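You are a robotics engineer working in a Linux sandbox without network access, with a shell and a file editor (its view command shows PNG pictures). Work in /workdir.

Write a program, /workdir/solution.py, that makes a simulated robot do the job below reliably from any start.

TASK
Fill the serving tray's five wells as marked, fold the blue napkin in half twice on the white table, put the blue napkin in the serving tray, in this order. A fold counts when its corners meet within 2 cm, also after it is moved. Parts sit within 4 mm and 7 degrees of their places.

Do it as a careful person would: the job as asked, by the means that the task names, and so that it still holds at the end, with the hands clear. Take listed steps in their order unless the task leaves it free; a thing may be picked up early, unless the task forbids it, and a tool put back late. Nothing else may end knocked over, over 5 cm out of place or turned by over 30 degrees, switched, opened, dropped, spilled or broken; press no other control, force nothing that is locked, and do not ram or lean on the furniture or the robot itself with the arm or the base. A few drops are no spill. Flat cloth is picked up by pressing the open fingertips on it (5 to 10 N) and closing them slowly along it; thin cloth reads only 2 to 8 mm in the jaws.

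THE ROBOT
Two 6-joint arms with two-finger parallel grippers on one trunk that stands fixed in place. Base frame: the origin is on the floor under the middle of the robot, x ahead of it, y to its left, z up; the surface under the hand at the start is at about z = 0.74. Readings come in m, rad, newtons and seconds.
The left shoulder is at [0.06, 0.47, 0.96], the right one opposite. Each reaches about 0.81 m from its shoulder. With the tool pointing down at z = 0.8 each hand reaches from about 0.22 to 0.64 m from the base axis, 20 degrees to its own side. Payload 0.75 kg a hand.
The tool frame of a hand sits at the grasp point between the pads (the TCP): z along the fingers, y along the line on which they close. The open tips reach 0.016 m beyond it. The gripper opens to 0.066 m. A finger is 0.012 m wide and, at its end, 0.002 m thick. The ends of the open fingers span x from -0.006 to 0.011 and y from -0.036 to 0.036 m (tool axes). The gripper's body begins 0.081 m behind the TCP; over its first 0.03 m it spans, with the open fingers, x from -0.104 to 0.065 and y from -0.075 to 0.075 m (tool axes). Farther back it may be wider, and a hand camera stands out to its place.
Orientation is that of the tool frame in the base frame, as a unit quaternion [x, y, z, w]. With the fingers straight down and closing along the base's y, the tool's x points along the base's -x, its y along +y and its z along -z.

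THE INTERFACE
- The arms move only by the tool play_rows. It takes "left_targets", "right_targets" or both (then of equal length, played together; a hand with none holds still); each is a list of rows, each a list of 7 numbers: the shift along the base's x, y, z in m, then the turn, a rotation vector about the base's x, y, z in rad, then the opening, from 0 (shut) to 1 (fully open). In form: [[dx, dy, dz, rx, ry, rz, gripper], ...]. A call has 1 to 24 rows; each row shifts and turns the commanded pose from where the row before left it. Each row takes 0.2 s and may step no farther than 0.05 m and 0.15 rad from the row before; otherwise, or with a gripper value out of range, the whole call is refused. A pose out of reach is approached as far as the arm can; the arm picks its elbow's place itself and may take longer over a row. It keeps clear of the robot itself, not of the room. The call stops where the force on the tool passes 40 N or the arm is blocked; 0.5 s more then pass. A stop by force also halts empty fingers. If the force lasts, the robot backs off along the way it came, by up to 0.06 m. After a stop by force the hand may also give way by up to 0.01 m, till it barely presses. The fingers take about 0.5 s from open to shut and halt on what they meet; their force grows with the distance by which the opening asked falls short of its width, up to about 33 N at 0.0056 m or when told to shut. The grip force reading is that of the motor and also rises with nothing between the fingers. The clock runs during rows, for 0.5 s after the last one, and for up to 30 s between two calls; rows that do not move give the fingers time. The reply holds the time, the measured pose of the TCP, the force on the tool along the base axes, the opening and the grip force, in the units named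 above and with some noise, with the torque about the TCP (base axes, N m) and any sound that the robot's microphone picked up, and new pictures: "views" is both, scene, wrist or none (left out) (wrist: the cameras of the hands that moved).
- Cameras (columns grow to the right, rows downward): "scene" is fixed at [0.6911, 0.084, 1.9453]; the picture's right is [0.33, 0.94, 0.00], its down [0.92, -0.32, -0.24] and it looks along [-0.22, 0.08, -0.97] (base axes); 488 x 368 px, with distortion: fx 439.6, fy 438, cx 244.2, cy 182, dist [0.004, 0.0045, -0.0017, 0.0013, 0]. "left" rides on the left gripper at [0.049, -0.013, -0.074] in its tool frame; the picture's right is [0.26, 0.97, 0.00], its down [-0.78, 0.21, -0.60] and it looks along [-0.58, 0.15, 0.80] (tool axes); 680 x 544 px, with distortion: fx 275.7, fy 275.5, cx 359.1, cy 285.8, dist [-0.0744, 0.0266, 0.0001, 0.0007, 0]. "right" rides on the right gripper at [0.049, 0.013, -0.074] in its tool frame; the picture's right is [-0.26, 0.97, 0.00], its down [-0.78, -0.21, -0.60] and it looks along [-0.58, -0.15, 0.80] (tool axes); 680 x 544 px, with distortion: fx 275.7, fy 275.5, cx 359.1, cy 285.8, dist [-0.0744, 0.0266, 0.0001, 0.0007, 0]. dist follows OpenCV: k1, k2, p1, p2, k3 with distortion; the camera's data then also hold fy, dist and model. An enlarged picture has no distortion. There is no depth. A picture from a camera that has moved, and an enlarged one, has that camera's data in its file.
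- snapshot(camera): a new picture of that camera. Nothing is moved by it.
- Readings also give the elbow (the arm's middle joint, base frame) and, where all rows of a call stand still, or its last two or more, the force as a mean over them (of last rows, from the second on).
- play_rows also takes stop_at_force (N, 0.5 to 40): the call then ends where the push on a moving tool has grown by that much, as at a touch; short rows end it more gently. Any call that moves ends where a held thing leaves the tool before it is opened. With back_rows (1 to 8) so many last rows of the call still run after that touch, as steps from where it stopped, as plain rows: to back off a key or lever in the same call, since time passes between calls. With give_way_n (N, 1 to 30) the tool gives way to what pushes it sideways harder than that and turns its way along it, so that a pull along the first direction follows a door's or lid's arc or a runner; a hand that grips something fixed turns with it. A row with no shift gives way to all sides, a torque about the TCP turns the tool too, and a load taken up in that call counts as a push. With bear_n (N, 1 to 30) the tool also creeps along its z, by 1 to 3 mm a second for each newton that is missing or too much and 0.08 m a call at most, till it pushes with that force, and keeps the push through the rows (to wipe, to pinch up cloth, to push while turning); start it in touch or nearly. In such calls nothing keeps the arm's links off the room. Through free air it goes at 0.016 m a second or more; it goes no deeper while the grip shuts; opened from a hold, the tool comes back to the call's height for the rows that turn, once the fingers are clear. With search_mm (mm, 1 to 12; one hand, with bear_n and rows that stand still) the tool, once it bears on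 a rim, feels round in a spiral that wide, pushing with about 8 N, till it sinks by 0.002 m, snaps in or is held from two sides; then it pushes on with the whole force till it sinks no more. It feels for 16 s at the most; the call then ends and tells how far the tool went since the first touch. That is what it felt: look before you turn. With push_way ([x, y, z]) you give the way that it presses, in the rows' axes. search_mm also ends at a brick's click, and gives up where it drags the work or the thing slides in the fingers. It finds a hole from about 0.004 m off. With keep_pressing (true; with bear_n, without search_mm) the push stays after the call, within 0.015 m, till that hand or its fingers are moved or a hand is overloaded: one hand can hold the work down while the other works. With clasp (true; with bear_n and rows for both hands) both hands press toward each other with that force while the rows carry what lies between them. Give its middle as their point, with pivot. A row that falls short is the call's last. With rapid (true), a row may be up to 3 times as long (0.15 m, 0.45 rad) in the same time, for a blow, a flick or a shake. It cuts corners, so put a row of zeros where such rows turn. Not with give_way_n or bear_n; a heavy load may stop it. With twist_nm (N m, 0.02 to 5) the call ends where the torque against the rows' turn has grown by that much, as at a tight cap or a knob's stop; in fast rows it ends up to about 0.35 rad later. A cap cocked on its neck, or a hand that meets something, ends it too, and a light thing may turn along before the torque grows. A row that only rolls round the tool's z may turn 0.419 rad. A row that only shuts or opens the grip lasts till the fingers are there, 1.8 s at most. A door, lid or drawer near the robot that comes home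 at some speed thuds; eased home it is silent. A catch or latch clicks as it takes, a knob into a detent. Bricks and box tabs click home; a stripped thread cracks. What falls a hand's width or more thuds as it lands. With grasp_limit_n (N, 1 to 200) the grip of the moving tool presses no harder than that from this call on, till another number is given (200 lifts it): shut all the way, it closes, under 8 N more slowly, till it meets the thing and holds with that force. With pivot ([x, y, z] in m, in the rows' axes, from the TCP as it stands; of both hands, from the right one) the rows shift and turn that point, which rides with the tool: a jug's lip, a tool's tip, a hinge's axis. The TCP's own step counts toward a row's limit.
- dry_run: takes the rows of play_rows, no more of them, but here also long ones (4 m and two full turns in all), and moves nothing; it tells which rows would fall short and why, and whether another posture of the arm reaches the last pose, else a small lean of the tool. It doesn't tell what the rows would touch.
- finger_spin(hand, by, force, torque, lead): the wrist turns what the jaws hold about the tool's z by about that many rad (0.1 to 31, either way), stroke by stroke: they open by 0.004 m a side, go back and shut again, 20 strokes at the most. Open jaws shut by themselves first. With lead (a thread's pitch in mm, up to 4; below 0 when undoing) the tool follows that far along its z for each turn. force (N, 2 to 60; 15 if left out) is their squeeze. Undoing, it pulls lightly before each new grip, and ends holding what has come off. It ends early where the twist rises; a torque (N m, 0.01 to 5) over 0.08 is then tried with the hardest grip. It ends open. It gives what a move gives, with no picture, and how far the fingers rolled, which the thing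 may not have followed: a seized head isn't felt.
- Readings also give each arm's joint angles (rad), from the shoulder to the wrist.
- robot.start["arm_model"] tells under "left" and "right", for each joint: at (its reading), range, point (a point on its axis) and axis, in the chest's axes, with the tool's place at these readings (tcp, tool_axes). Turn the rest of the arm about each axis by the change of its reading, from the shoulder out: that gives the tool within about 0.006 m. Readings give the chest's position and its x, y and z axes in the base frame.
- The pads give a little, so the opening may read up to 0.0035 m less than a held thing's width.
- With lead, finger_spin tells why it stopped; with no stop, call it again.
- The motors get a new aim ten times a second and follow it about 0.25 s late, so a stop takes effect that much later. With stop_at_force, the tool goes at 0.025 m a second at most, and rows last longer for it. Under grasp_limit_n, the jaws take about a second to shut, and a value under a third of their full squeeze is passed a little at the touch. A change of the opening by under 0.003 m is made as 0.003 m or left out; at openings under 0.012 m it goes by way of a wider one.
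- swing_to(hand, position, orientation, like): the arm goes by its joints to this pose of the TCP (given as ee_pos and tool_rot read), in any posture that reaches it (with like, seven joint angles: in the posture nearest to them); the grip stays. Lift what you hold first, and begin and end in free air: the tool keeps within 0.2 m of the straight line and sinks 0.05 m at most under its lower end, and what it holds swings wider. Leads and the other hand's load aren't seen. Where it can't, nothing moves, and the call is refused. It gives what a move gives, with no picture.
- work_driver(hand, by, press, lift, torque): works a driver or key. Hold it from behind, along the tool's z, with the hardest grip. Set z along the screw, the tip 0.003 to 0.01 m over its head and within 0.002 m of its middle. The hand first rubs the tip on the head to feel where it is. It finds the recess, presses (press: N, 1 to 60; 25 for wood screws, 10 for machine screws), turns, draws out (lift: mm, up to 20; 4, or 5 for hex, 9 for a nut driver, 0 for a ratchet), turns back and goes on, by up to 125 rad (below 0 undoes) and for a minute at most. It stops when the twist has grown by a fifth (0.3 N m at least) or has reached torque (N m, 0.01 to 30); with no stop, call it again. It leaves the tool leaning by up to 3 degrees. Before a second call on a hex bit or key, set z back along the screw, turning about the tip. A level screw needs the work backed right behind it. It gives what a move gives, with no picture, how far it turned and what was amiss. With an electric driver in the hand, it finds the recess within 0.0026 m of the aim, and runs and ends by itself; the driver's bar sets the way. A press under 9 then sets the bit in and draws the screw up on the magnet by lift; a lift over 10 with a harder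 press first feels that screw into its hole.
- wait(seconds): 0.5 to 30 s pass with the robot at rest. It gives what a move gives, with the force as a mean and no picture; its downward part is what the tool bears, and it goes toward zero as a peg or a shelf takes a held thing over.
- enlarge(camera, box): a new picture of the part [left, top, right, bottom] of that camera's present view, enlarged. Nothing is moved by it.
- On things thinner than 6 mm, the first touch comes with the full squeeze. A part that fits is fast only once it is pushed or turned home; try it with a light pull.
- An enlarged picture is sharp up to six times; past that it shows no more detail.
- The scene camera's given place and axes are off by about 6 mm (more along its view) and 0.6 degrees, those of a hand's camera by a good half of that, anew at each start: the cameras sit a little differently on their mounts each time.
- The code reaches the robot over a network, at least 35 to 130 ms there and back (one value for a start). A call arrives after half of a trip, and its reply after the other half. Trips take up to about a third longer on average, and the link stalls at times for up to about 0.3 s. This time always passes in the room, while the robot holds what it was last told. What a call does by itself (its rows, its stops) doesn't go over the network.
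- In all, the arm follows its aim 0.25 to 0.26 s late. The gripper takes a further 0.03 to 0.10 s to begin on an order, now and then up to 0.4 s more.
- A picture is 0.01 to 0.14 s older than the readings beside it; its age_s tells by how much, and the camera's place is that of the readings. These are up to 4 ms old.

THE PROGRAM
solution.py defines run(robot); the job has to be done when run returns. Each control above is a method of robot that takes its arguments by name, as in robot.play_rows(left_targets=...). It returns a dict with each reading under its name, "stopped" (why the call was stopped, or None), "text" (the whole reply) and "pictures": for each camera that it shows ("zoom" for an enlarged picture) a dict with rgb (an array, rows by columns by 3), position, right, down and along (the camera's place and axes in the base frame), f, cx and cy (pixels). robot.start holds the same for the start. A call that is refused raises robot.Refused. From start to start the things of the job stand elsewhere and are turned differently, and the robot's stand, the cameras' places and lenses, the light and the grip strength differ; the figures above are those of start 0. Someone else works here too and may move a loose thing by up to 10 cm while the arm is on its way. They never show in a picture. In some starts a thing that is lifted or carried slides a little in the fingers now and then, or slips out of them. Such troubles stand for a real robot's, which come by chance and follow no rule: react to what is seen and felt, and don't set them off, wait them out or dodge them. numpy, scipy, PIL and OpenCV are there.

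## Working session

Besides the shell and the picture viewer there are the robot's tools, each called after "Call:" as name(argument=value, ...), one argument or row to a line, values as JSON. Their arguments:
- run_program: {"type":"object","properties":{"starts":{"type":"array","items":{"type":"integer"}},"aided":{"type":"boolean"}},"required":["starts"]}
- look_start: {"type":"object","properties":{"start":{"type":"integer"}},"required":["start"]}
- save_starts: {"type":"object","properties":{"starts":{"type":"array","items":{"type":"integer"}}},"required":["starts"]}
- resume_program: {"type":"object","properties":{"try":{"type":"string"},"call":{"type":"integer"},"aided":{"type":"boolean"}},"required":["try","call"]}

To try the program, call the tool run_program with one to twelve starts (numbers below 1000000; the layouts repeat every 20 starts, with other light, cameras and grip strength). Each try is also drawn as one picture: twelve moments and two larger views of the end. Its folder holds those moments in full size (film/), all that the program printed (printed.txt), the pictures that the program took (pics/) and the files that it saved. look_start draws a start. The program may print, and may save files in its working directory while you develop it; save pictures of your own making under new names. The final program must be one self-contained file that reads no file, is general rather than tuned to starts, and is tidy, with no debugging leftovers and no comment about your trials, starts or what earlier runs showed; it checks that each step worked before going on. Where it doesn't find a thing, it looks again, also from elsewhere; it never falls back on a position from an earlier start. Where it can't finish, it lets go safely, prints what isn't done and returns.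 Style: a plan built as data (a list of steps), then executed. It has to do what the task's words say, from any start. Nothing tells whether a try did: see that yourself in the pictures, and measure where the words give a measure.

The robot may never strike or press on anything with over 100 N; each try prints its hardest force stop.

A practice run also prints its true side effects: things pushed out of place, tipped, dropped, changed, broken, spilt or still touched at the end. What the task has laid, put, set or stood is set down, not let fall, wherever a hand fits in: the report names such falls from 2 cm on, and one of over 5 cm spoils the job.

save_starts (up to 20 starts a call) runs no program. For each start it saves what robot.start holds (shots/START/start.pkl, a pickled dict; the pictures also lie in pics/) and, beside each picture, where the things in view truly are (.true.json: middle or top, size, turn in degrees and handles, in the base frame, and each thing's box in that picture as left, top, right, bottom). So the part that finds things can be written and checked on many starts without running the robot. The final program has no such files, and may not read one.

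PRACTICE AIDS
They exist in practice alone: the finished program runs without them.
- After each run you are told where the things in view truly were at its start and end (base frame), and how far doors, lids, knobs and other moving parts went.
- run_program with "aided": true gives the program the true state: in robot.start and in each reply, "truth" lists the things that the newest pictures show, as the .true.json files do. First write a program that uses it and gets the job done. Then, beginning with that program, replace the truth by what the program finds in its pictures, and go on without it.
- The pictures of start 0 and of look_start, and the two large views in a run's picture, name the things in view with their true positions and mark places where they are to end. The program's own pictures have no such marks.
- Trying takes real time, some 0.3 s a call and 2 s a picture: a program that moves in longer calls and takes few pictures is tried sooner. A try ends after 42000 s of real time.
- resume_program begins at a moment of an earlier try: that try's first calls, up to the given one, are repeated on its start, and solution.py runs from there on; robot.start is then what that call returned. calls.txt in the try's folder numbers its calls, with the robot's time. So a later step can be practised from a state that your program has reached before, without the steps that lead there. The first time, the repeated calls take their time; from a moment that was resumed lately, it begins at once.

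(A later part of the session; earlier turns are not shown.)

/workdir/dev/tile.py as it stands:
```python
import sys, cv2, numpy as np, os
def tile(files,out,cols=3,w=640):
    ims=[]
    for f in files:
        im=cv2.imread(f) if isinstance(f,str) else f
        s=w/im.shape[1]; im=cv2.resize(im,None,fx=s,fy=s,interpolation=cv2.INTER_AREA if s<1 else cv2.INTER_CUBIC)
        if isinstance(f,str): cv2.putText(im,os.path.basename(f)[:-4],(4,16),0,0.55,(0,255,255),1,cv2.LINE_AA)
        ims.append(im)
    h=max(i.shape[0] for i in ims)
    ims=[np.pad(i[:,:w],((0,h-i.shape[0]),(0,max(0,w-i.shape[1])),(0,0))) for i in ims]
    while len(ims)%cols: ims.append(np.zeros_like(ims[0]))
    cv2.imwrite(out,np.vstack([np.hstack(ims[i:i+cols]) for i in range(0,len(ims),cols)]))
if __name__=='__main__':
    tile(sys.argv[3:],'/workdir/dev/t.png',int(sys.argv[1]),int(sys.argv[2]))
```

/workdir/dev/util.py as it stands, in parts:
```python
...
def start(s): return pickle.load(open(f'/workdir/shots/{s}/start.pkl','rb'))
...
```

View /workdir/dev/t.png

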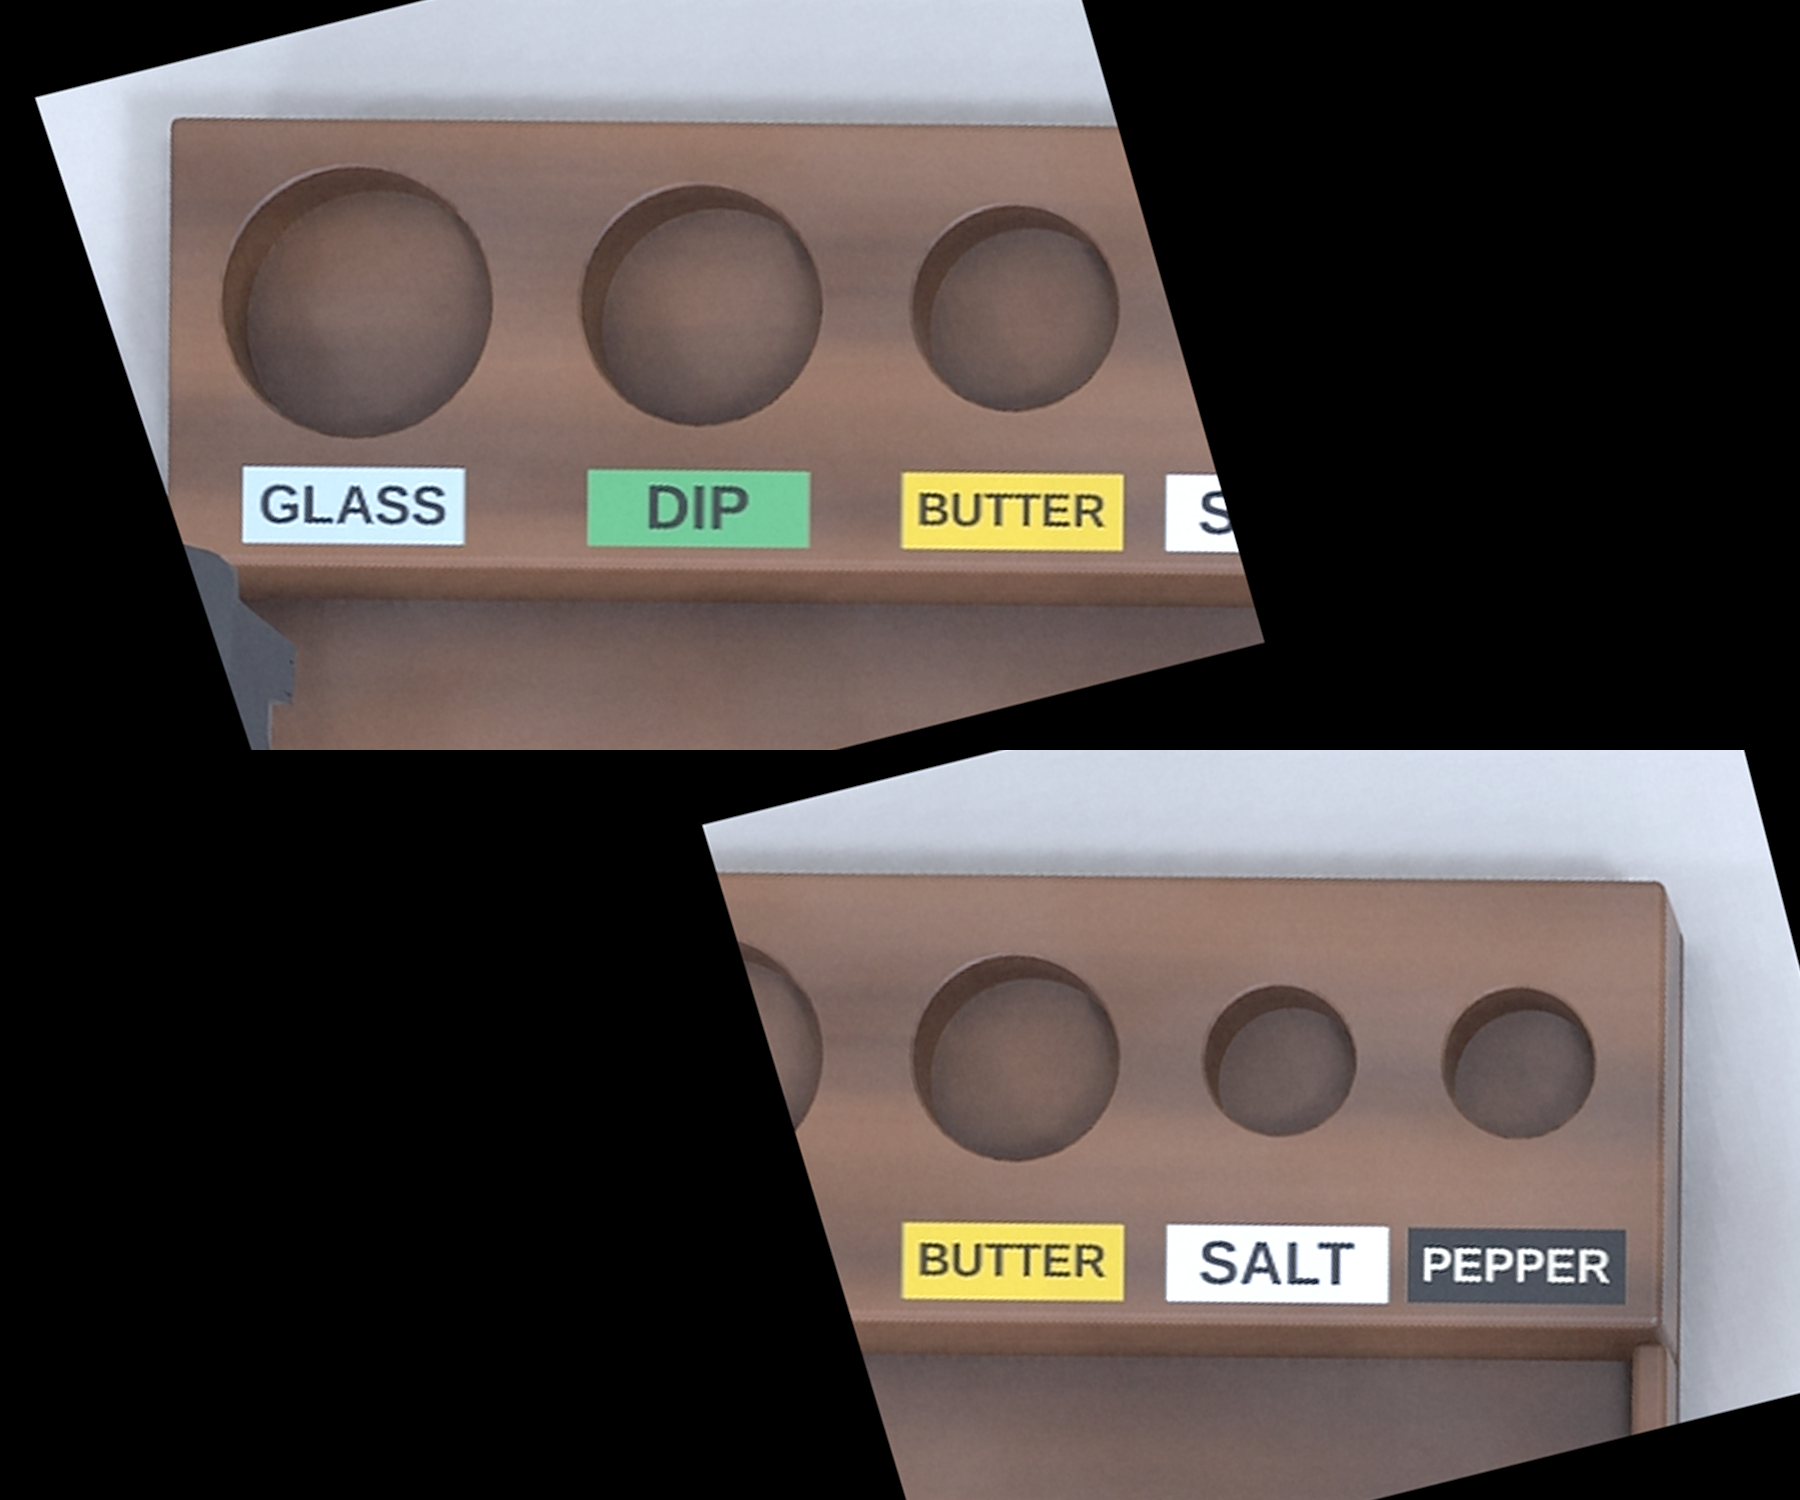

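```bash
cd /workdir; cat > dev/lib0.py <<'E'
import numpy as np, cv2, pickle
from scipy.spatial.transform import Rotation as Ro
np.set_printoptions(precision=4,suppress=True,linewidth=200)
DOWN=np.diag([-1.,1,-1])
def rz(a): return Ro.from_rotvec([0,0,a]).as_matrix()
def tool(yaw=0,pitch=0,roll=0):
    "yaw deg about z; pitch>0 points the fingers forward"
    return rz(np.radians(yaw))@Ro.from_rotvec([0,-np.radians(pitch),0]).as_matrix()@Ro.from_rotvec([np.radians(roll),0,0]).as_matrix()@DOWN
def proj(p,X):
    X=np.asarray(X,float); d=X-p['position']
    z=d@p['along']; x=d@p['right']/z; y=d@p['down']/z
    if 'dist' in p:
        k1,k2,p1,p2,k3=p['dist']; r=x*x+y*y; g=1+r*(k1+r*(k2+r*k3))
        x,y=x*g+2*p1*x*y+p2*(r+2*x*x), y*g+p1*(r+2*y*y)+2*p2*x*y
    return np.stack([p['f']*x+p['cx'],p.get('fy',p['f'])*y+p['cy']],-1)
class Bot:
    def __init__(s,robot):
        s.r=robot; s.last=robot.start; s.cmd={}; s.g={}; s.scene=robot.start.get('pictures',{}).get('scene'); s.truth=robot.start.get('truth'); s.n=0
        for h in ('left','right'): s.sync(h); s.g[h]=min(1,s.last[h+'_width']/0.066)
    def pos(s,h): return np.array(s.last[h+'_ee_pos'])
    def rot(s,h): return Ro.from_quat(s.last[h+'_tool_rot']).as_matrix()
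    def sync(s,h): s.cmd[h]=(s.pos(h),s.rot(h))
    def take(s,r):
        s.n+=1
        if 'left_ee_pos' in r: s.last=r
        if r.get('truth'): s.truth=r['truth']
        if 'scene' in r['pictures']: s.scene=r['pictures']['scene']
        return r
    def path(s,way,**kw):
        "way: {hand:[(p,R,g),...]} one per row"
        n=len(next(iter(way.values())))
        for i in range(0,n,24):
            rows={}
            for h,w in way.items():
                rr=[]
                for p,R,g in w[i:i+24]:
                    p0,R0=s.cmd[h]
                    rr.append([*map(float,p-p0),*map(float,Ro.from_matrix(R@R0.T).as_rotvec()),float(np.clip(g,0,1))]); s.cmd[h]=(np.array(p,float),R); s.g[h]=g
                rows[h+'_targets']=rr
            r=s.take(s.r.play_rows(**rows,**kw))
            if r['stopped'] or 'bear_n' in kw:
                for h in way: s.sync(h)
            if r['stopped']:
                print('STOP',r['stopped']); break
        return r
    def go(s,step=0.04,n=1,hold=0,left=None,right=None,**kw):
        T={h:t for h,t in (('left',left),('right',right)) if t is not None}
        for h,(p,R,g) in T.items():
            p0,R0=s.cmd[h]; p=p0 if p is None else np.array(p,float); R=R0 if R is None else R; g=s.g[h] if g is None else g
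            T[h]=(p,R,g)
            n=max(n,int(np.ceil(np.linalg.norm(p-p0)/step)),int(np.ceil(Ro.from_matrix(R@R0.T).magnitude()/0.14)))
        way={}
        for h,(p,R,g) in T.items():
            p0,R0=s.cmd[h]; w=Ro.from_matrix(R@R0.T).as_rotvec(); g0=s.g[h]
            way[h]=[(p0+(p-p0)*t,Ro.from_rotvec(w*t).as_matrix()@R0,g0+(g-g0)*t) for t in list(np.arange(1,n+1)/n)+[1]*hold]
        return s.path(way,**kw)
    def zoom(s,c,half):
        if s.scene is None: s.take(s.r.snapshot(camera='scene'))
        u=proj(s.scene,c); k=half*s.scene['f']/np.linalg.norm(np.array(c)-s.scene['position'])
        b=[max(0,u[0]-k*1.32),max(0,u[1]-k),min(488,u[0]+k*1.32),min(368,u[1]+k)]
        return s.take(s.r.enlarge(camera='scene',box=[int(x) for x in b]))['pictures']['zoom']
    def thing(s,name):
        for t in s.truth or []:
            if t['name']==name: return t
    def show(s,tag,hands=('left','right')):
        r=s.last; o=f'[{s.n}] {tag} t={r["t"]:.1f}'
        for h in hands: o+=f' | {h[0]} {s.pos(h)} F{r.get(h+"_mean force",r[h+"_contact_force"])} w{r[h+"_width"]} g{r[h+"_grasp_force"]}'
        print(o)
    def nap(s,tag=''):
        t=s.thing('blue napkin')
        if t is None: print('no napkin'); return
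        c=np.array(t['own_corners']); print('   napkin',tag,c.tolist(),t['top_z'],t['lies_open'],{k:v for k,v in t.items() if k not in('name','centre','corners','own_corners','top_z','lies_open')}); return c
E
cat > dev/e.py <<'E'
def run(robot):
    b=Bot(robot); c=b.nap()
    u=(c[3]-c[0]+c[2]-c[1]); u/=np.linalg.norm(u); v=np.array([-u[1],u[0],0]); yaw=np.degrees(np.arctan2(u[1],u[0]))
    Z=np.array([0,0,1.])
    # left: closes along u (across the edge); right: closes along v
    pl=c[0]+u*0.025-v*0.015; pr=c[1]+u*0.012+v*0.03
    b.go(left=(pl+Z*0.15,tool(yaw-90),0.6),right=(pr+Z*0.15,tool(yaw),0.6)); b.show('above')
    b.go(left=(pl+Z*0.03,None,None),right=(pr+Z*0.03,None,None),step=0.02,views='both'); b.show('near')
    r=b.go(left=(None,None,None),right=(None,None,None),n=8,bear_n=7,views='wrist'); b.show('press'); print(r['text'])
    r=b.go(left=(None,None,0.3),right=(None,None,0.3),n=8,bear_n=7,views='wrist'); b.show('half')
    r=b.go(left=(None,None,0),right=(None,None,0),n=8,hold=2,bear_n=7,views='both'); b.show('shut'); print(r['text']); b.nap()
    b.go(left=(pl+Z*0.06,None,None),right=(pr+Z*0.06,None,None),step=0.015,views='both'); b.show('lift'); b.nap()
    b.zoom(c.mean(0),0.22)
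    way={'left':[],'right':[]}
    for t in np.linspace(0.35,np.pi-0.25,22):
        for h,p in (('left',pl),('right',pr)):
            way[h].append((p+u*0.15*(1-np.cos(t))+Z*(0.016+0.13*np.sin(t)),b.cmd[h][1],0))
    b.path({h:w[:11] for h,w in way.items()},views='both'); b.show('mid'); b.nap(); b.zoom(c.mean(0),0.22)
    b.path({h:w[11:] for h,w in way.items()},views='both'); b.show('end'); b.nap(); b.zoom(c.mean(0),0.22)
    b.go(left=(None,None,0.6),right=(None,None,0.6),n=4,views='wrist'); b.nap()
    b.go(left=(b.cmd['left'][0]+Z*0.1,None,None),right=(b.cmd['right'][0]+Z*0.1,None,None),views='both');b.nap()
    b.go(left=([0.3,0.3,1.0],None,None),right=([0.25,-0.35,1.0],None,None),views='both');b.nap(); b.zoom(c.mean(0),0.22)
E
cat dev/lib0.py dev/e.py > solution.py
```

```text
(no output)
```

Call:
run_program(
  starts=[9],
  aided=true,
)

```text
start 9: the program ran to its end; ended at 32 s after 15 calls; force stops 0; side effects: none; picture: runs/004_start9/film.png
truly, at the start (base frame, m): serving tray middle [0.446, 0.347, 0.756], turned -91.0 degrees; juice glass middle [0.434, 0.262, 0.786], turned -91.0 degrees; green dip pot middle [0.34, 0.309, 0.769], turned -91.0 degrees; yellow butter pot middle [0.342, 0.409, 0.767], turned -91.0 degrees; white salt shaker middle [0.438, 0.442, 0.773], turned -91.0 degrees; black pepper shaker middle [0.436, 0.357, 0.773], turned -91.0 degrees; blue napkin middle [0.462, -0.107, 0.74], its own corners [[0.293, 0.095, 0.741], [0.264, -0.267, 0.741], [0.623, -0.302, 0.741], [0.651, 0.06, 0.741]], 100% lying open; white table top [0.52, 0.08, 0.74], turned -90.0 degrees; serving tray top [0.405, 0.348, 0.746], turned -91.0 degrees
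truly, at the end (base frame, m): serving tray middle [0.446, 0.347, 0.756], turned -91.0 degrees; juice glass middle [0.434, 0.262, 0.786], turned -91.0 degrees; green dip pot middle [0.34, 0.309, 0.769], turned -91.0 degrees; yellow butter pot middle [0.342, 0.409, 0.767], turned -91.0 degrees; white salt shaker middle [0.438, 0.442, 0.773], turned -91.0 degrees; black pepper shaker middle [0.436, 0.357, 0.773], turned -91.0 degrees; blue napkin middle [0.484, -0.084, 0.743], its own corners [[0.469, 0.108, 0.741], [0.294, -0.167, 0.741], [0.612, -0.278, 0.741], [0.624, 0.085, 0.741]], 72% lying open; white table top [0.52, 0.08, 0.74], turned -90.0 degrees; serving tray top [0.405, 0.348, 0.746], turned -91.0 degrees; red screw cap middle [0.28, -0.478, 0.757], turned 0.0 degrees; yellow screw cap middle [0.28, -0.543, 0.757], turned 0.0 degrees; white dripper middle [0.355, -0.503, 0.76], turned 0.0 degrees; white dripper middle [0.355, -0.551, 0.76], turned 0.0 degrees; blue screw cap middle [0.28, -0.608, 0.757], turned 0.0 degrees; dripper stand middle [0.355, -0.575, 0.748], turned -90.0 degrees; white dripper middle [0.355, -0.599, 0.76], turned 0.0 degrees
1.0, 0.0], [-0.0001, 0.0, 1.0]]
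[4] half t=10.6 | l [0.3197 0.0783 0.7569] F[0.14, 0.56, 9.83] w0.018 g0.1 | r [ 0.279  -0.237   0.7573] F[-0.36, -0.64, 10.55] w0.018 g0.3
[5] shut t=19.9 | l [0.32   0.0779 0.7568] F[2.06, -2.05, 10.29] w0.0019 g22.2 | r [ 0.2795 -0.2354  0.7572] F[-1.08, -0.63, 9.82] w0.0015 g0.1
t: 19.9
left_ee_pos: [0.32, 0.0779, 0.7568]
left_tool_rot: [0.74, 0.672, -0.008, 0.008]
left_contact_force: [3.1, -1.7, 9.7]
left_mean force: [2.06, -2.05, 10.29]
left_wrist_torque: [0.17, 0.09, -0.04]
left_width: 0.0019
left_grasp_force: 22.2
left_joint angles: [0.981, 0.7, 0.0, 1.578, 0.016, 0.846, -0.696]
left_elbow: [0.1931, 0.2721, 1.1511]
right_ee_pos: [0.2795, -0.2354, 0.7572]
right_tool_rot: [0.049, 0.999, 0.013, 0.006]
right_contact_force: [-1.6, 0.1, 9.8]
right_mean force: [-1.08, -0.63, 9.82]
right_wrist_torque: [-0.03, 0.1, 0.01]
right_width: 0.0015
right_grasp_force: 0.1
right_joint angles: [0.813, 0.379, 0.0, 2.241, 0.017, 0.496, 0.895]
right_elbow: [0.1737, -0.349, 1.2169]
left joints allow a turn about the tool's z of: [2.269, -3.665]
right joints allow a turn about the tool's z of: [2.094, -3.84]
chest position: [-0.0004, 0.0001, 0.96]
chest axes: [[1.0, 0.0, 0.0002], [0.0, 1.0, -0.0001], [-0.0002, 0.0001, 1.0]]
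   napkin  [[0.31, 0.091, 0.74], [0.266, -0.249, 0.741], [0.62, -0.287, 0.741], [0.633, 0.077, 0.741]] 0.755 0.99 {}
[6] lift t=21.7 | l [0.3121 0.0854 0.7832] F[3.5, -3.7, -4.5] w0.0019 g22.2 | r [ 0.2746 -0.2413  0.7932] F[3.3, 2.7, -4.7] w0.0 g16.9
   napkin  [[0.311, 0.098, 0.753], [0.257, -0.255, 0.741], [0.614, -0.278, 0.741], [0.625, 0.085, 0.741]] 0.781 1.0 {}
[8] mid t=24.6 | l [0.4582 0.0653 0.8747] F[-11.1, 9.9, -1.5] w0.0019 g22.0 | r [ 0.4207 -0.2553  0.8798] F[-6.8, -4.8, -0.7] w0.0 g17.2
   napkin  [[0.457, 0.077, 0.844], [0.282, -0.18, 0.741], [0.612, -0.278, 0.741], [0.625, 0.085, 0.741]] 0.872 0.75 {}
[10] end t=25.6 | l [0.4883 0.0622 0.8718] F[-6.4, 5.3, 1.4] w0.0019 g21.5 | r [ 0.4567 -0.2587  0.8754] F[-8.1, -4.3, 0.3] w0.0 g17.1
   napkin  [[0.487, 0.074, 0.841], [0.294, -0.166, 0.741], [0.612, -0.278, 0.741], [0.625, 0.085, 0.741]] 0.87 0.71 {}
   napkin  [[0.469, 0.108, 0.741], [0.294, -0.167, 0.741], [0.612, -0.278, 0.741], [0.624, 0.085, 0.741]] 0.763 0.72 {}
   napkin  [[0.469, 0.108, 0.741], [0.294, -0.167, 0.741], [0.612, -0.278, 0.741], [0.624, 0.085, 0.741]] 0.763 0.72 {}
   napkin  [[0.469, 0.108, 0.741], [0.294, -0.167, 0.741], [0.612, -0.278, 0.741], [0.624, 0.085, 0.741]] 0.763 0.72 {}
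```

```bash
cd /workdir; grep -E "^\[|napkin|STOP" runs/004_start9/printed.txt | cut -c1-250; cat runs/004_start9/calls.txt; cd runs/004_start9/pics; ls *.png | tr '\n' ' '; python3 /workdir/dev/tile.py 4 480 $(ls *.png | tail -n +4 | head -20)
```

```text
   napkin  [[0.293, 0.095, 0.741], [0.264, -0.267, 0.741], [0.623, -0.302, 0.741], [0.651, 0.06, 0.741]] 0.742 1.0 {}
[1] above t=3.0 | l [0.3145 0.0838 0.8885] F[-5.3, 7.5, -0.9] w0.04 g0.0 | r [ 0.2778 -0.2366  0.8971] F[4.8, 5.6, -1.4] w0.04 g0.0
[2] near t=4.8 | l [0.3177 0.08   0.7736] F[0.4, -0.7, 3.3] w0.04 g0.1 | r [ 0.2782 -0.2372  0.7841] F[0.4, 2.3, 2.0] w0.04 g0.0
[3] press t=7.0 | l [0.3188 0.0783 0.7569] F[0.04, -0.13, 5.5] w0.0397 g0.0 | r [ 0.2786 -0.237   0.7594] F[0.54, 0.73, 2.78] w0.04 g0.0
[4] half t=10.6 | l [0.3197 0.0783 0.7569] F[0.14, 0.56, 9.83] w0.018 g0.1 | r [ 0.279  -0.237   0.7573] F[-0.36, -0.64, 10.55] w0.018 g0.3
[5] shut t=19.9 | l [0.32   0.0779 0.7568] F[2.06, -2.05, 10.29] w0.0019 g22.2 | r [ 0.2795 -0.2354  0.7572] F[-1.08, -0.63, 9.82] w0.0015 g0.1
   napkin  [[0.31, 0.091, 0.74], [0.266, -0.249, 0.741], [0.62, -0.287, 0.741], [0.633, 0.077, 0.741]] 0.755 0.99 {}
[6] lift t=21.7 | l [0.3121 0.0854 0.7832] F[3.5, -3.7, -4.5] w0.0019 g22.2 | r [ 0.2746 -0.2413  0.7932] F[3.3, 2.7, -4.7] w0.0 g16.9
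   napkin  [[0.311, 0.098, 0.753], [0.257, -0.255, 0.741], [0.614, -0.278, 0.741], [0.625, 0.085, 0.741]] 0.781 1.0 {}
[8] mid t=24.6 | l [0.4582 0.0653 0.8747] F[-11.1, 9.9, -1.5] w0.0019 g22.0 | r [ 0.4207 -0.2553  0.8798] F[-6.8, -4.8, -0.7] w0.0 g17.2
   napkin  [[0.457, 0.077, 0.844], [0.282, -0.18, 0.741], [0.612, -0.278, 0.741], [0.625, 0.085, 0.741]] 0.872 0.75 {}
[10] end t=25.6 | l [0.4883 0.0622 0.8718] F[-6.4, 5.3, 1.4] w0.0019 g21.5 | r [ 0.4567 -0.2587  0.8754] F[-8.1, -4.3, 0.3] w0.0 g17.1
   napkin  [[0.487, 0.074, 0.841], [0.294, -0.166, 0.741], [0.612, -0.278, 0.741], [0.625, 0.085, 0.741]] 0.87 0.71 {}
   napkin  [[0.469, 0.108, 0.741], [0.294, -0.167, 0.741], [0.612, -0.278, 0.741], [0.624, 0.085, 0.741]] 0.763 0.72 {}
   napkin  [[0.469, 0.108, 0.741], [0.294, -0.167, 0.741], [0.612, -0.278, 0.741], [0.624, 0.085, 0.741]] 0.763 0.72 {}
   napkin  [[0.469, 0.108, 0.741], [0.294, -0.167, 0.741], [0.612, -0.278, 0.741], [0.624, 0.085, 0.741]] 0.763 0.72 {}
1 3.0 s play_rows
2 4.8 s play_rows
3 7.0 s play_rows
4 10.6 s play_rows
5 19.9 s play_rows
6 21.7 s play_rows
7 21.8 s enlarge
8 24.6 s play_rows
9 24.7 s enlarge
10 25.6 s play_rows
11 25.8 s enlarge
12 27.9 s play_rows
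13 28.7 s play_rows
14 31.9 s play_rows
15 31.9 s enlarge
000_left.png 000_right.png 000_scene.png 002_left.png 002_right.png 002_scene.png 003_left.png 003_right.png 004_left.png 004_right.png 006_left.png 006_right.png 006_scene.png 007_left.png 007_right.png 007_scene.png 008_zoom.png 009_left.png 009_right.png 009_scene.png 010_zoom.png 011_left.png 011_right.png 011_scene.png 012_zoom.png 013_left.png 013_right.png 014_left.png 014_right.png 014_scene.png 015_left.png 015_right.png 015_scene.png 016_zoom.png 
```

View /workdir/dev/t.png

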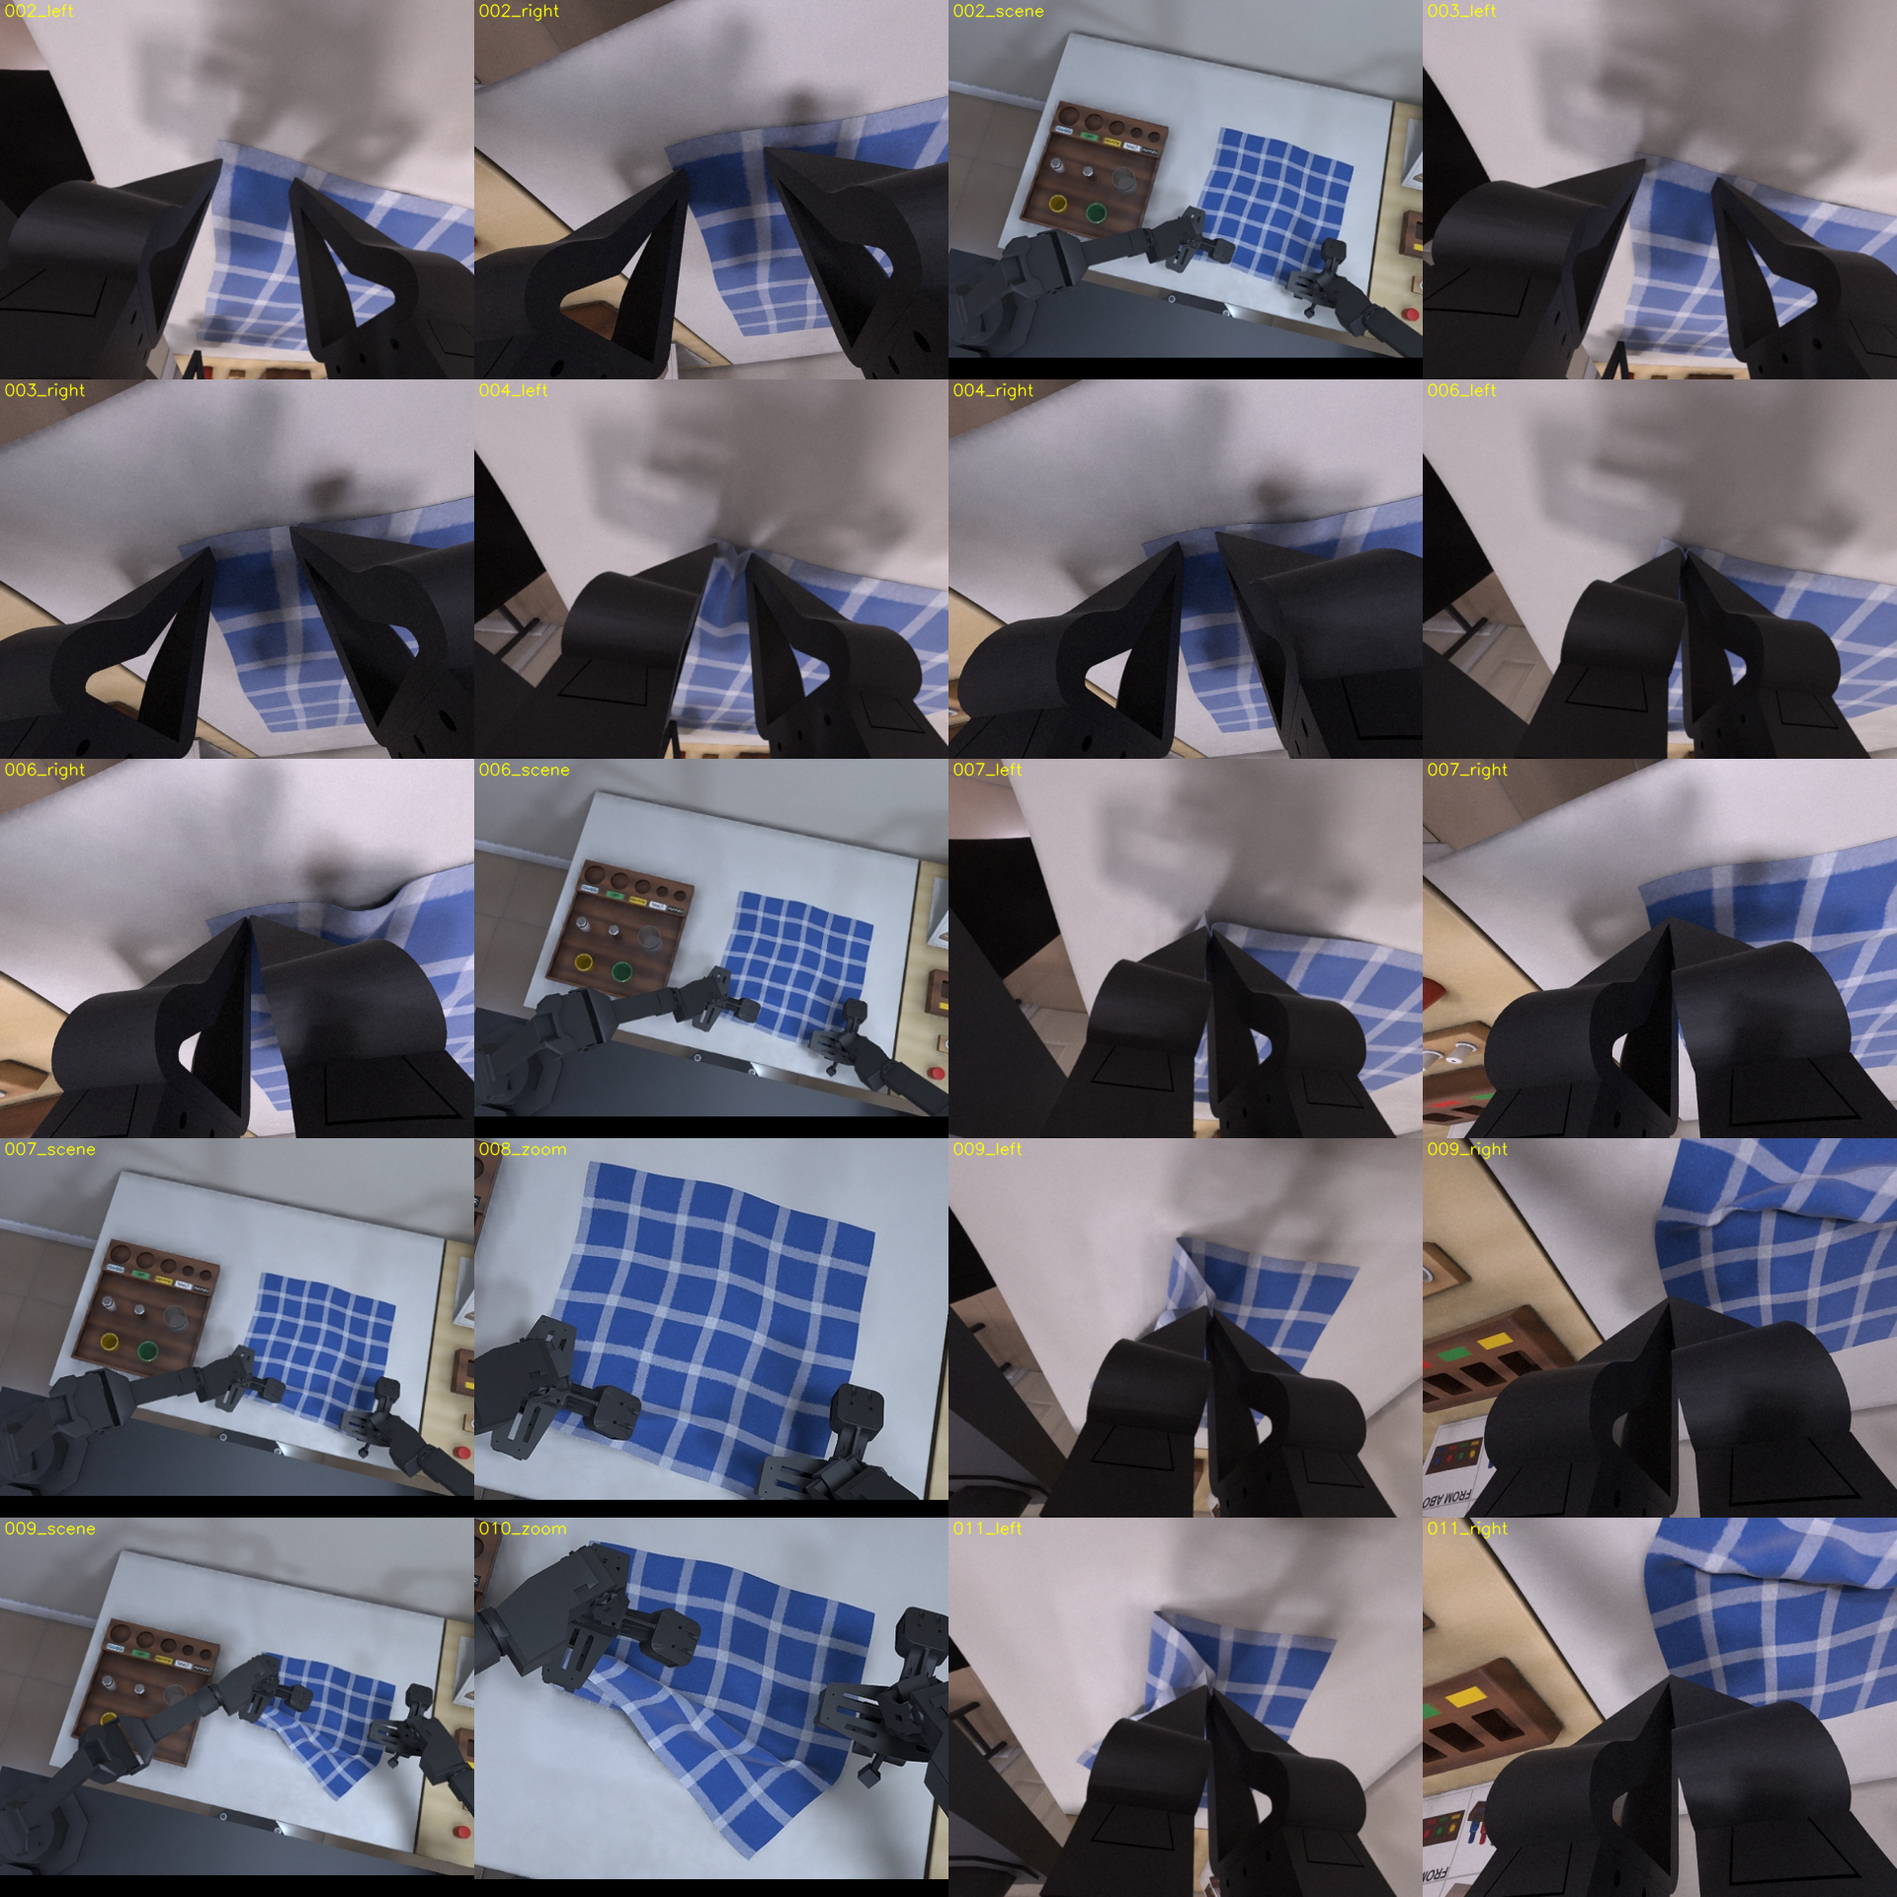

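```bash
cd /workdir; cat >> dev/lib0.py <<'E'
import time
T0=time.time()
SH={'left':np.array([0.06,0.47,0.96]),'right':np.array([0.06,-0.47,0.96])}
def span(h,p,R): return np.linalg.norm(p-0.2*R[:,2]-SH[h])
E
cat > dev/e.py <<'E'
def run(robot):
    b=Bot(robot); c=b.nap(); tr=np.array(b.thing('serving tray')['centre'])
    log=[]
    def rec(r,tag):
        log.append(dict(tag=tag,cmd=dict(b.cmd),**{k:v for k,v in r.items() if k!='truth'}))
        print(tag,round(time.time()-T0),r['t'],[l for l in r['text'].split('\n') if not l.startswith(('left_','right_','chest','t:')) and 'joints allow' not in l])
    rng=np.random.default_rng(1)
    rec(b.go(left=([0.25,0.6,1.0],None,1),right=([0.25,-0.5,1.0],None,1),views='both'),'park')
    rec(b.take(robot.snapshot(camera='scene')),'scene')
    for cc,half in ((tr,0.24),(c.mean(0),0.22)):
        b.zoom(cc,half)
    for i in range(14):
        T={}
        for h,mid in (('left',tr),('right',c.mean(0))):
            while True:
                yaw=rng.uniform(-70,70)+(-15 if h=='left' else 25); R=tool(yaw,rng.uniform(-12,25),rng.uniform(-10,10))
                p=np.array([rng.uniform(0.25,0.66),rng.uniform(0.25,0.5) if h=='left' else rng.uniform(-0.28,0.0),rng.uniform(0.88,0.96) if h=='left' else rng.uniform(0.82,0.93)])
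                cam=p+R@[0.049,0,-0.074]; d=R@[-0.2,0,1]; hit=cam+d*(0.75-cam[2])/d[2]
                if span(h,p,R)<0.585 and np.linalg.norm((hit-mid)[:2])<0.13: break
            T[h]=(p,R,1)
        rec(b.go(**T,hold=2,views='wrist'),f'pose{i}')
    pickle.dump((robot.start,log),open('log.pkl','wb'))
E
cat dev/lib0.py dev/e.py > solution.py
```

```text
(no output)
```

Call:
run_program(
  starts=[9,5,0],
  aided=true,
)

```text
start 9: the program crashed; ended at 4 s after 2 calls; force stops 0; side effects: none; picture: runs/005_start9/film.png
truly, at the start (base frame, m): serving tray middle [0.446, 0.347, 0.756], turned -91.0 degrees; juice glass middle [0.434, 0.262, 0.786], turned -91.0 degrees; green dip pot middle [0.34, 0.309, 0.769], turned -91.0 degrees; yellow butter pot middle [0.342, 0.409, 0.767], turned -91.0 degrees; white salt shaker middle [0.438, 0.442, 0.773], turned -91.0 degrees; black pepper shaker middle [0.436, 0.357, 0.773], turned -91.0 degrees; blue napkin middle [0.462, -0.107, 0.74], its own corners [[0.293, 0.095, 0.741], [0.264, -0.267, 0.741], [0.623, -0.302, 0.741], [0.651, 0.06, 0.741]], 100% lying open; white table top [0.52, 0.08, 0.74], turned -90.0 degrees; serving tray top [0.405, 0.348, 0.746], turned -91.0 degrees
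truly, at the end (base frame, m): serving tray middle [0.446, 0.347, 0.756], turned -91.0 degrees; juice glass middle [0.434, 0.262, 0.786], turned -91.0 degrees; green dip pot middle [0.34, 0.309, 0.769], turned -91.0 degrees; yellow butter pot middle [0.342, 0.409, 0.767], turned -91.0 degrees; white salt shaker middle [0.438, 0.442, 0.773], turned -91.0 degrees; black pepper shaker middle [0.436, 0.357, 0.773], turned -91.0 degrees; blue napkin middle [0.462, -0.107, 0.74], its own corners [[0.293, 0.095, 0.741], [0.264, -0.267, 0.741], [0.623, -0.302, 0.741], [0.651, 0.06, 0.741]], 100% lying open; white table top [0.52, 0.08, 0.74], turned -90.0 degrees; serving tray top [0.405, 0.348, 0.746], turned -91.0 degrees; red screw cap middle [0.28, -0.478, 0.757], turned 0.0 degrees; yellow screw cap middle [0.28, -0.543, 0.757], turned 0.0 degrees; white dripper middle [0.355, -0.503, 0.76], turned 0.0 degrees; blue screw cap middle [0.28, -0.608, 0.757], turned 0.0 degrees; white dripper middle [0.355, -0.551, 0.76], turned 0.0 degrees; white dripper middle [0.355, -0.599, 0.76], turned 0.0 degrees; dripper stand middle [0.355, -0.575, 0.748], turned -90.0 degrees
   napkin  [[0.293, 0.095, 0.741], [0.264, -0.267, 0.741], [0.623, -0.302, 0.741], [0.651, 0.06, 0.741]] 0.742 1.0 {}
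park 16 3.4 []
Traceback (most recent call last):
  File "solution.py", line 85, in run
    rec(b.take(robot.snapshot(camera='scene')),'scene')
    ~~~^^^^^^^^^^^^^^^^^^^^^^^^^^^^^^^^^^^^^^^^^^^^^^^^
  File "solution.py", line 82, in rec
    print(tag,round(time.time()-T0),r['t'],[l for l in r['text'].split('\n') if not l.startswith(('left_','right_','chest','t:')) and 'joints allow' not in l])
                                    ~^^^^^
KeyError: 't'

start 5: the program crashed; ended at 4 s after 2 calls; force stops 0; side effects: none; picture: runs/005_start5/film.png
truly, at the start (base frame, m): serving tray middle [0.476, 0.392, 0.756], turned 81.0 degrees; juice glass middle [0.499, 0.475, 0.786], turned 81.0 degrees; green dip pot middle [0.586, 0.416, 0.769], turned 81.0 degrees; yellow butter pot middle [0.57, 0.317, 0.767], turned 81.0 degrees; white salt shaker middle [0.471, 0.297, 0.773], turned 81.0 degrees; black pepper shaker middle [0.484, 0.381, 0.773], turned 81.0 degrees; blue napkin middle [0.479, -0.053, 0.74], its own corners [[0.296, 0.136, 0.741], [0.293, -0.227, 0.741], [0.653, -0.236, 0.741], [0.656, 0.127, 0.741]], 100% lying open; white table top [0.57, 0.13, 0.74], turned -90.0 degrees; serving tray top [0.517, 0.386, 0.746], turned 81.0 degrees
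truly, at the end (base frame, m): serving tray middle [0.476, 0.392, 0.756], turned 81.0 degrees; juice glass middle [0.499, 0.475, 0.786], turned 81.0 degrees; green dip pot middle [0.586, 0.416, 0.769], turned 81.0 degrees; yellow butter pot middle [0.57, 0.317, 0.767], turned 81.0 degrees; white salt shaker middle [0.471, 0.297, 0.773], turned 81.0 degrees; black pepper shaker middle [0.484, 0.381, 0.773], turned 81.0 degrees; blue napkin middle [0.479, -0.053, 0.74], its own corners [[0.296, 0.136, 0.741], [0.293, -0.227, 0.741], [0.653, -0.236, 0.741], [0.656, 0.127, 0.741]], 100% lying open; white table top [0.57, 0.13, 0.74], turned -90.0 degrees; serving tray top [0.517, 0.386, 0.746], turned 81.0 degrees; yellow screw cap middle [0.33, -0.493, 0.757], turned 0.0 degrees; blue screw cap middle [0.33, -0.558, 0.757], turned 0.0 degrees; red screw cap middle [0.33, -0.428, 0.757], turned 0.0 degrees; green screw cap middle [0.33, -0.623, 0.757], turned 0.0 degrees; white dripper middle [0.405, -0.501, 0.76], turned 0.0 degrees; white dripper middle [0.405, -0.453, 0.76], turned 0.0 degrees; white dripper middle [0.405, -0.549, 0.76], turned 0.0 degrees
   napkin  [[0.296, 0.136, 0.741], [0.293, -0.227, 0.741], [0.653, -0.236, 0.741], [0.656, 0.127, 0.741]] 0.742 1.0 {}
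park 14 3.2 []
Traceback (most recent call last):
  File "solution.py", line 85, in run
    rec(b.take(robot.snapshot(camera='scene')),'scene')
    ~~~^^^^^^^^^^^^^^^^^^^^^^^^^^^^^^^^^^^^^^^^^^^^^^^^
  File "solution.py", line 82, in rec
    print(tag,round(time.time()-T0),r['t'],[l for l in r['text'].split('\n') if not l.startswith(('left_','right_','chest','t:')) and 'joints allow' not in l])
                                    ~^^^^^
KeyError: 't'

start 0: the program crashed; ended at 3 s after 2 calls; force stops 0; side effects: none; picture: runs/005_start0/film.png
truly, at the start (base frame, m): serving tray middle [0.568, 0.34, 0.756], turned 86.0 degrees; juice glass middle [0.585, 0.424, 0.786], turned 86.0 degrees; green dip pot middle [0.676, 0.372, 0.769], turned 86.0 degrees; yellow butter pot middle [0.668, 0.272, 0.767], turned 86.0 degrees; white salt shaker middle [0.571, 0.245, 0.773], turned 86.0 degrees; black pepper shaker middle [0.578, 0.329, 0.773], turned 86.0 degrees; blue napkin middle [0.445, -0.02, 0.74], its own corners [[0.261, 0.169, 0.741], [0.259, -0.194, 0.741], [0.62, -0.203, 0.741], [0.622, 0.161, 0.741]], 100% lying open; white table top [0.52, 0.13, 0.74], turned -90.0 degrees; serving tray top [0.61, 0.337, 0.746], turned 86.0 degrees
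truly, at the end (base frame, m): serving tray middle [0.568, 0.34, 0.756], turned 86.0 degrees; juice glass middle [0.585, 0.424, 0.786], turned 86.0 degrees; green dip pot middle [0.676, 0.372, 0.769], turned 86.0 degrees; yellow butter pot middle [0.668, 0.272, 0.767], turned 86.0 degrees; white salt shaker middle [0.571, 0.245, 0.773], turned 86.0 degrees; black pepper shaker middle [0.578, 0.329, 0.773], turned 86.0 degrees; blue napkin middle [0.445, -0.02, 0.74], its own corners [[0.261, 0.169, 0.741], [0.259, -0.194, 0.741], [0.62, -0.203, 0.741], [0.622, 0.161, 0.741]], 100% lying open; white table top [0.52, 0.13, 0.74], turned -90.0 degrees; serving tray top [0.61, 0.337, 0.746], turned 86.0 degrees; yellow screw cap middle [0.28, -0.493, 0.757], turned 0.0 degrees; blue screw cap middle [0.28, -0.558, 0.757], turned 0.0 degrees; red screw cap middle [0.28, -0.428, 0.757], turned 0.0 degrees; white dripper middle [0.355, -0.501, 0.76], turned 0.0 degrees; white dripper middle [0.355, -0.453, 0.76], turned 0.0 degrees; white dripper middle [0.355, -0.549, 0.76], turned 0.0 degrees; green screw cap middle [0.28, -0.623, 0.757], turned 0.0 degrees
   napkin  [[0.261, 0.169, 0.741], [0.259, -0.194, 0.741], [0.62, -0.203, 0.741], [0.622, 0.161, 0.741]] 0.742 1.0 {}
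park 15 3.2 []
Traceback (most recent call last):
  File "solution.py", line 85, in run
    rec(b.take(robot.snapshot(camera='scene')),'scene')
    ~~~^^^^^^^^^^^^^^^^^^^^^^^^^^^^^^^^^^^^^^^^^^^^^^^^
  File "solution.py", line 82, in rec
    print(tag,round(time.time()-T0),r['t'],[l for l in r['text'].split('\n') if not l.startswith(('left_','right_','chest','t:')) and 'joints allow' not in l])
                                    ~^^^^^
KeyError: 't'
```

```bash
cd /workdir; sed -i "s/round(time.time()-T0),r\['t'\]/round(time.time()-T0),r.get('t')/" dev/e.py; cat dev/lib0.py dev/e.py > solution.py
```

```text
(no output)
```

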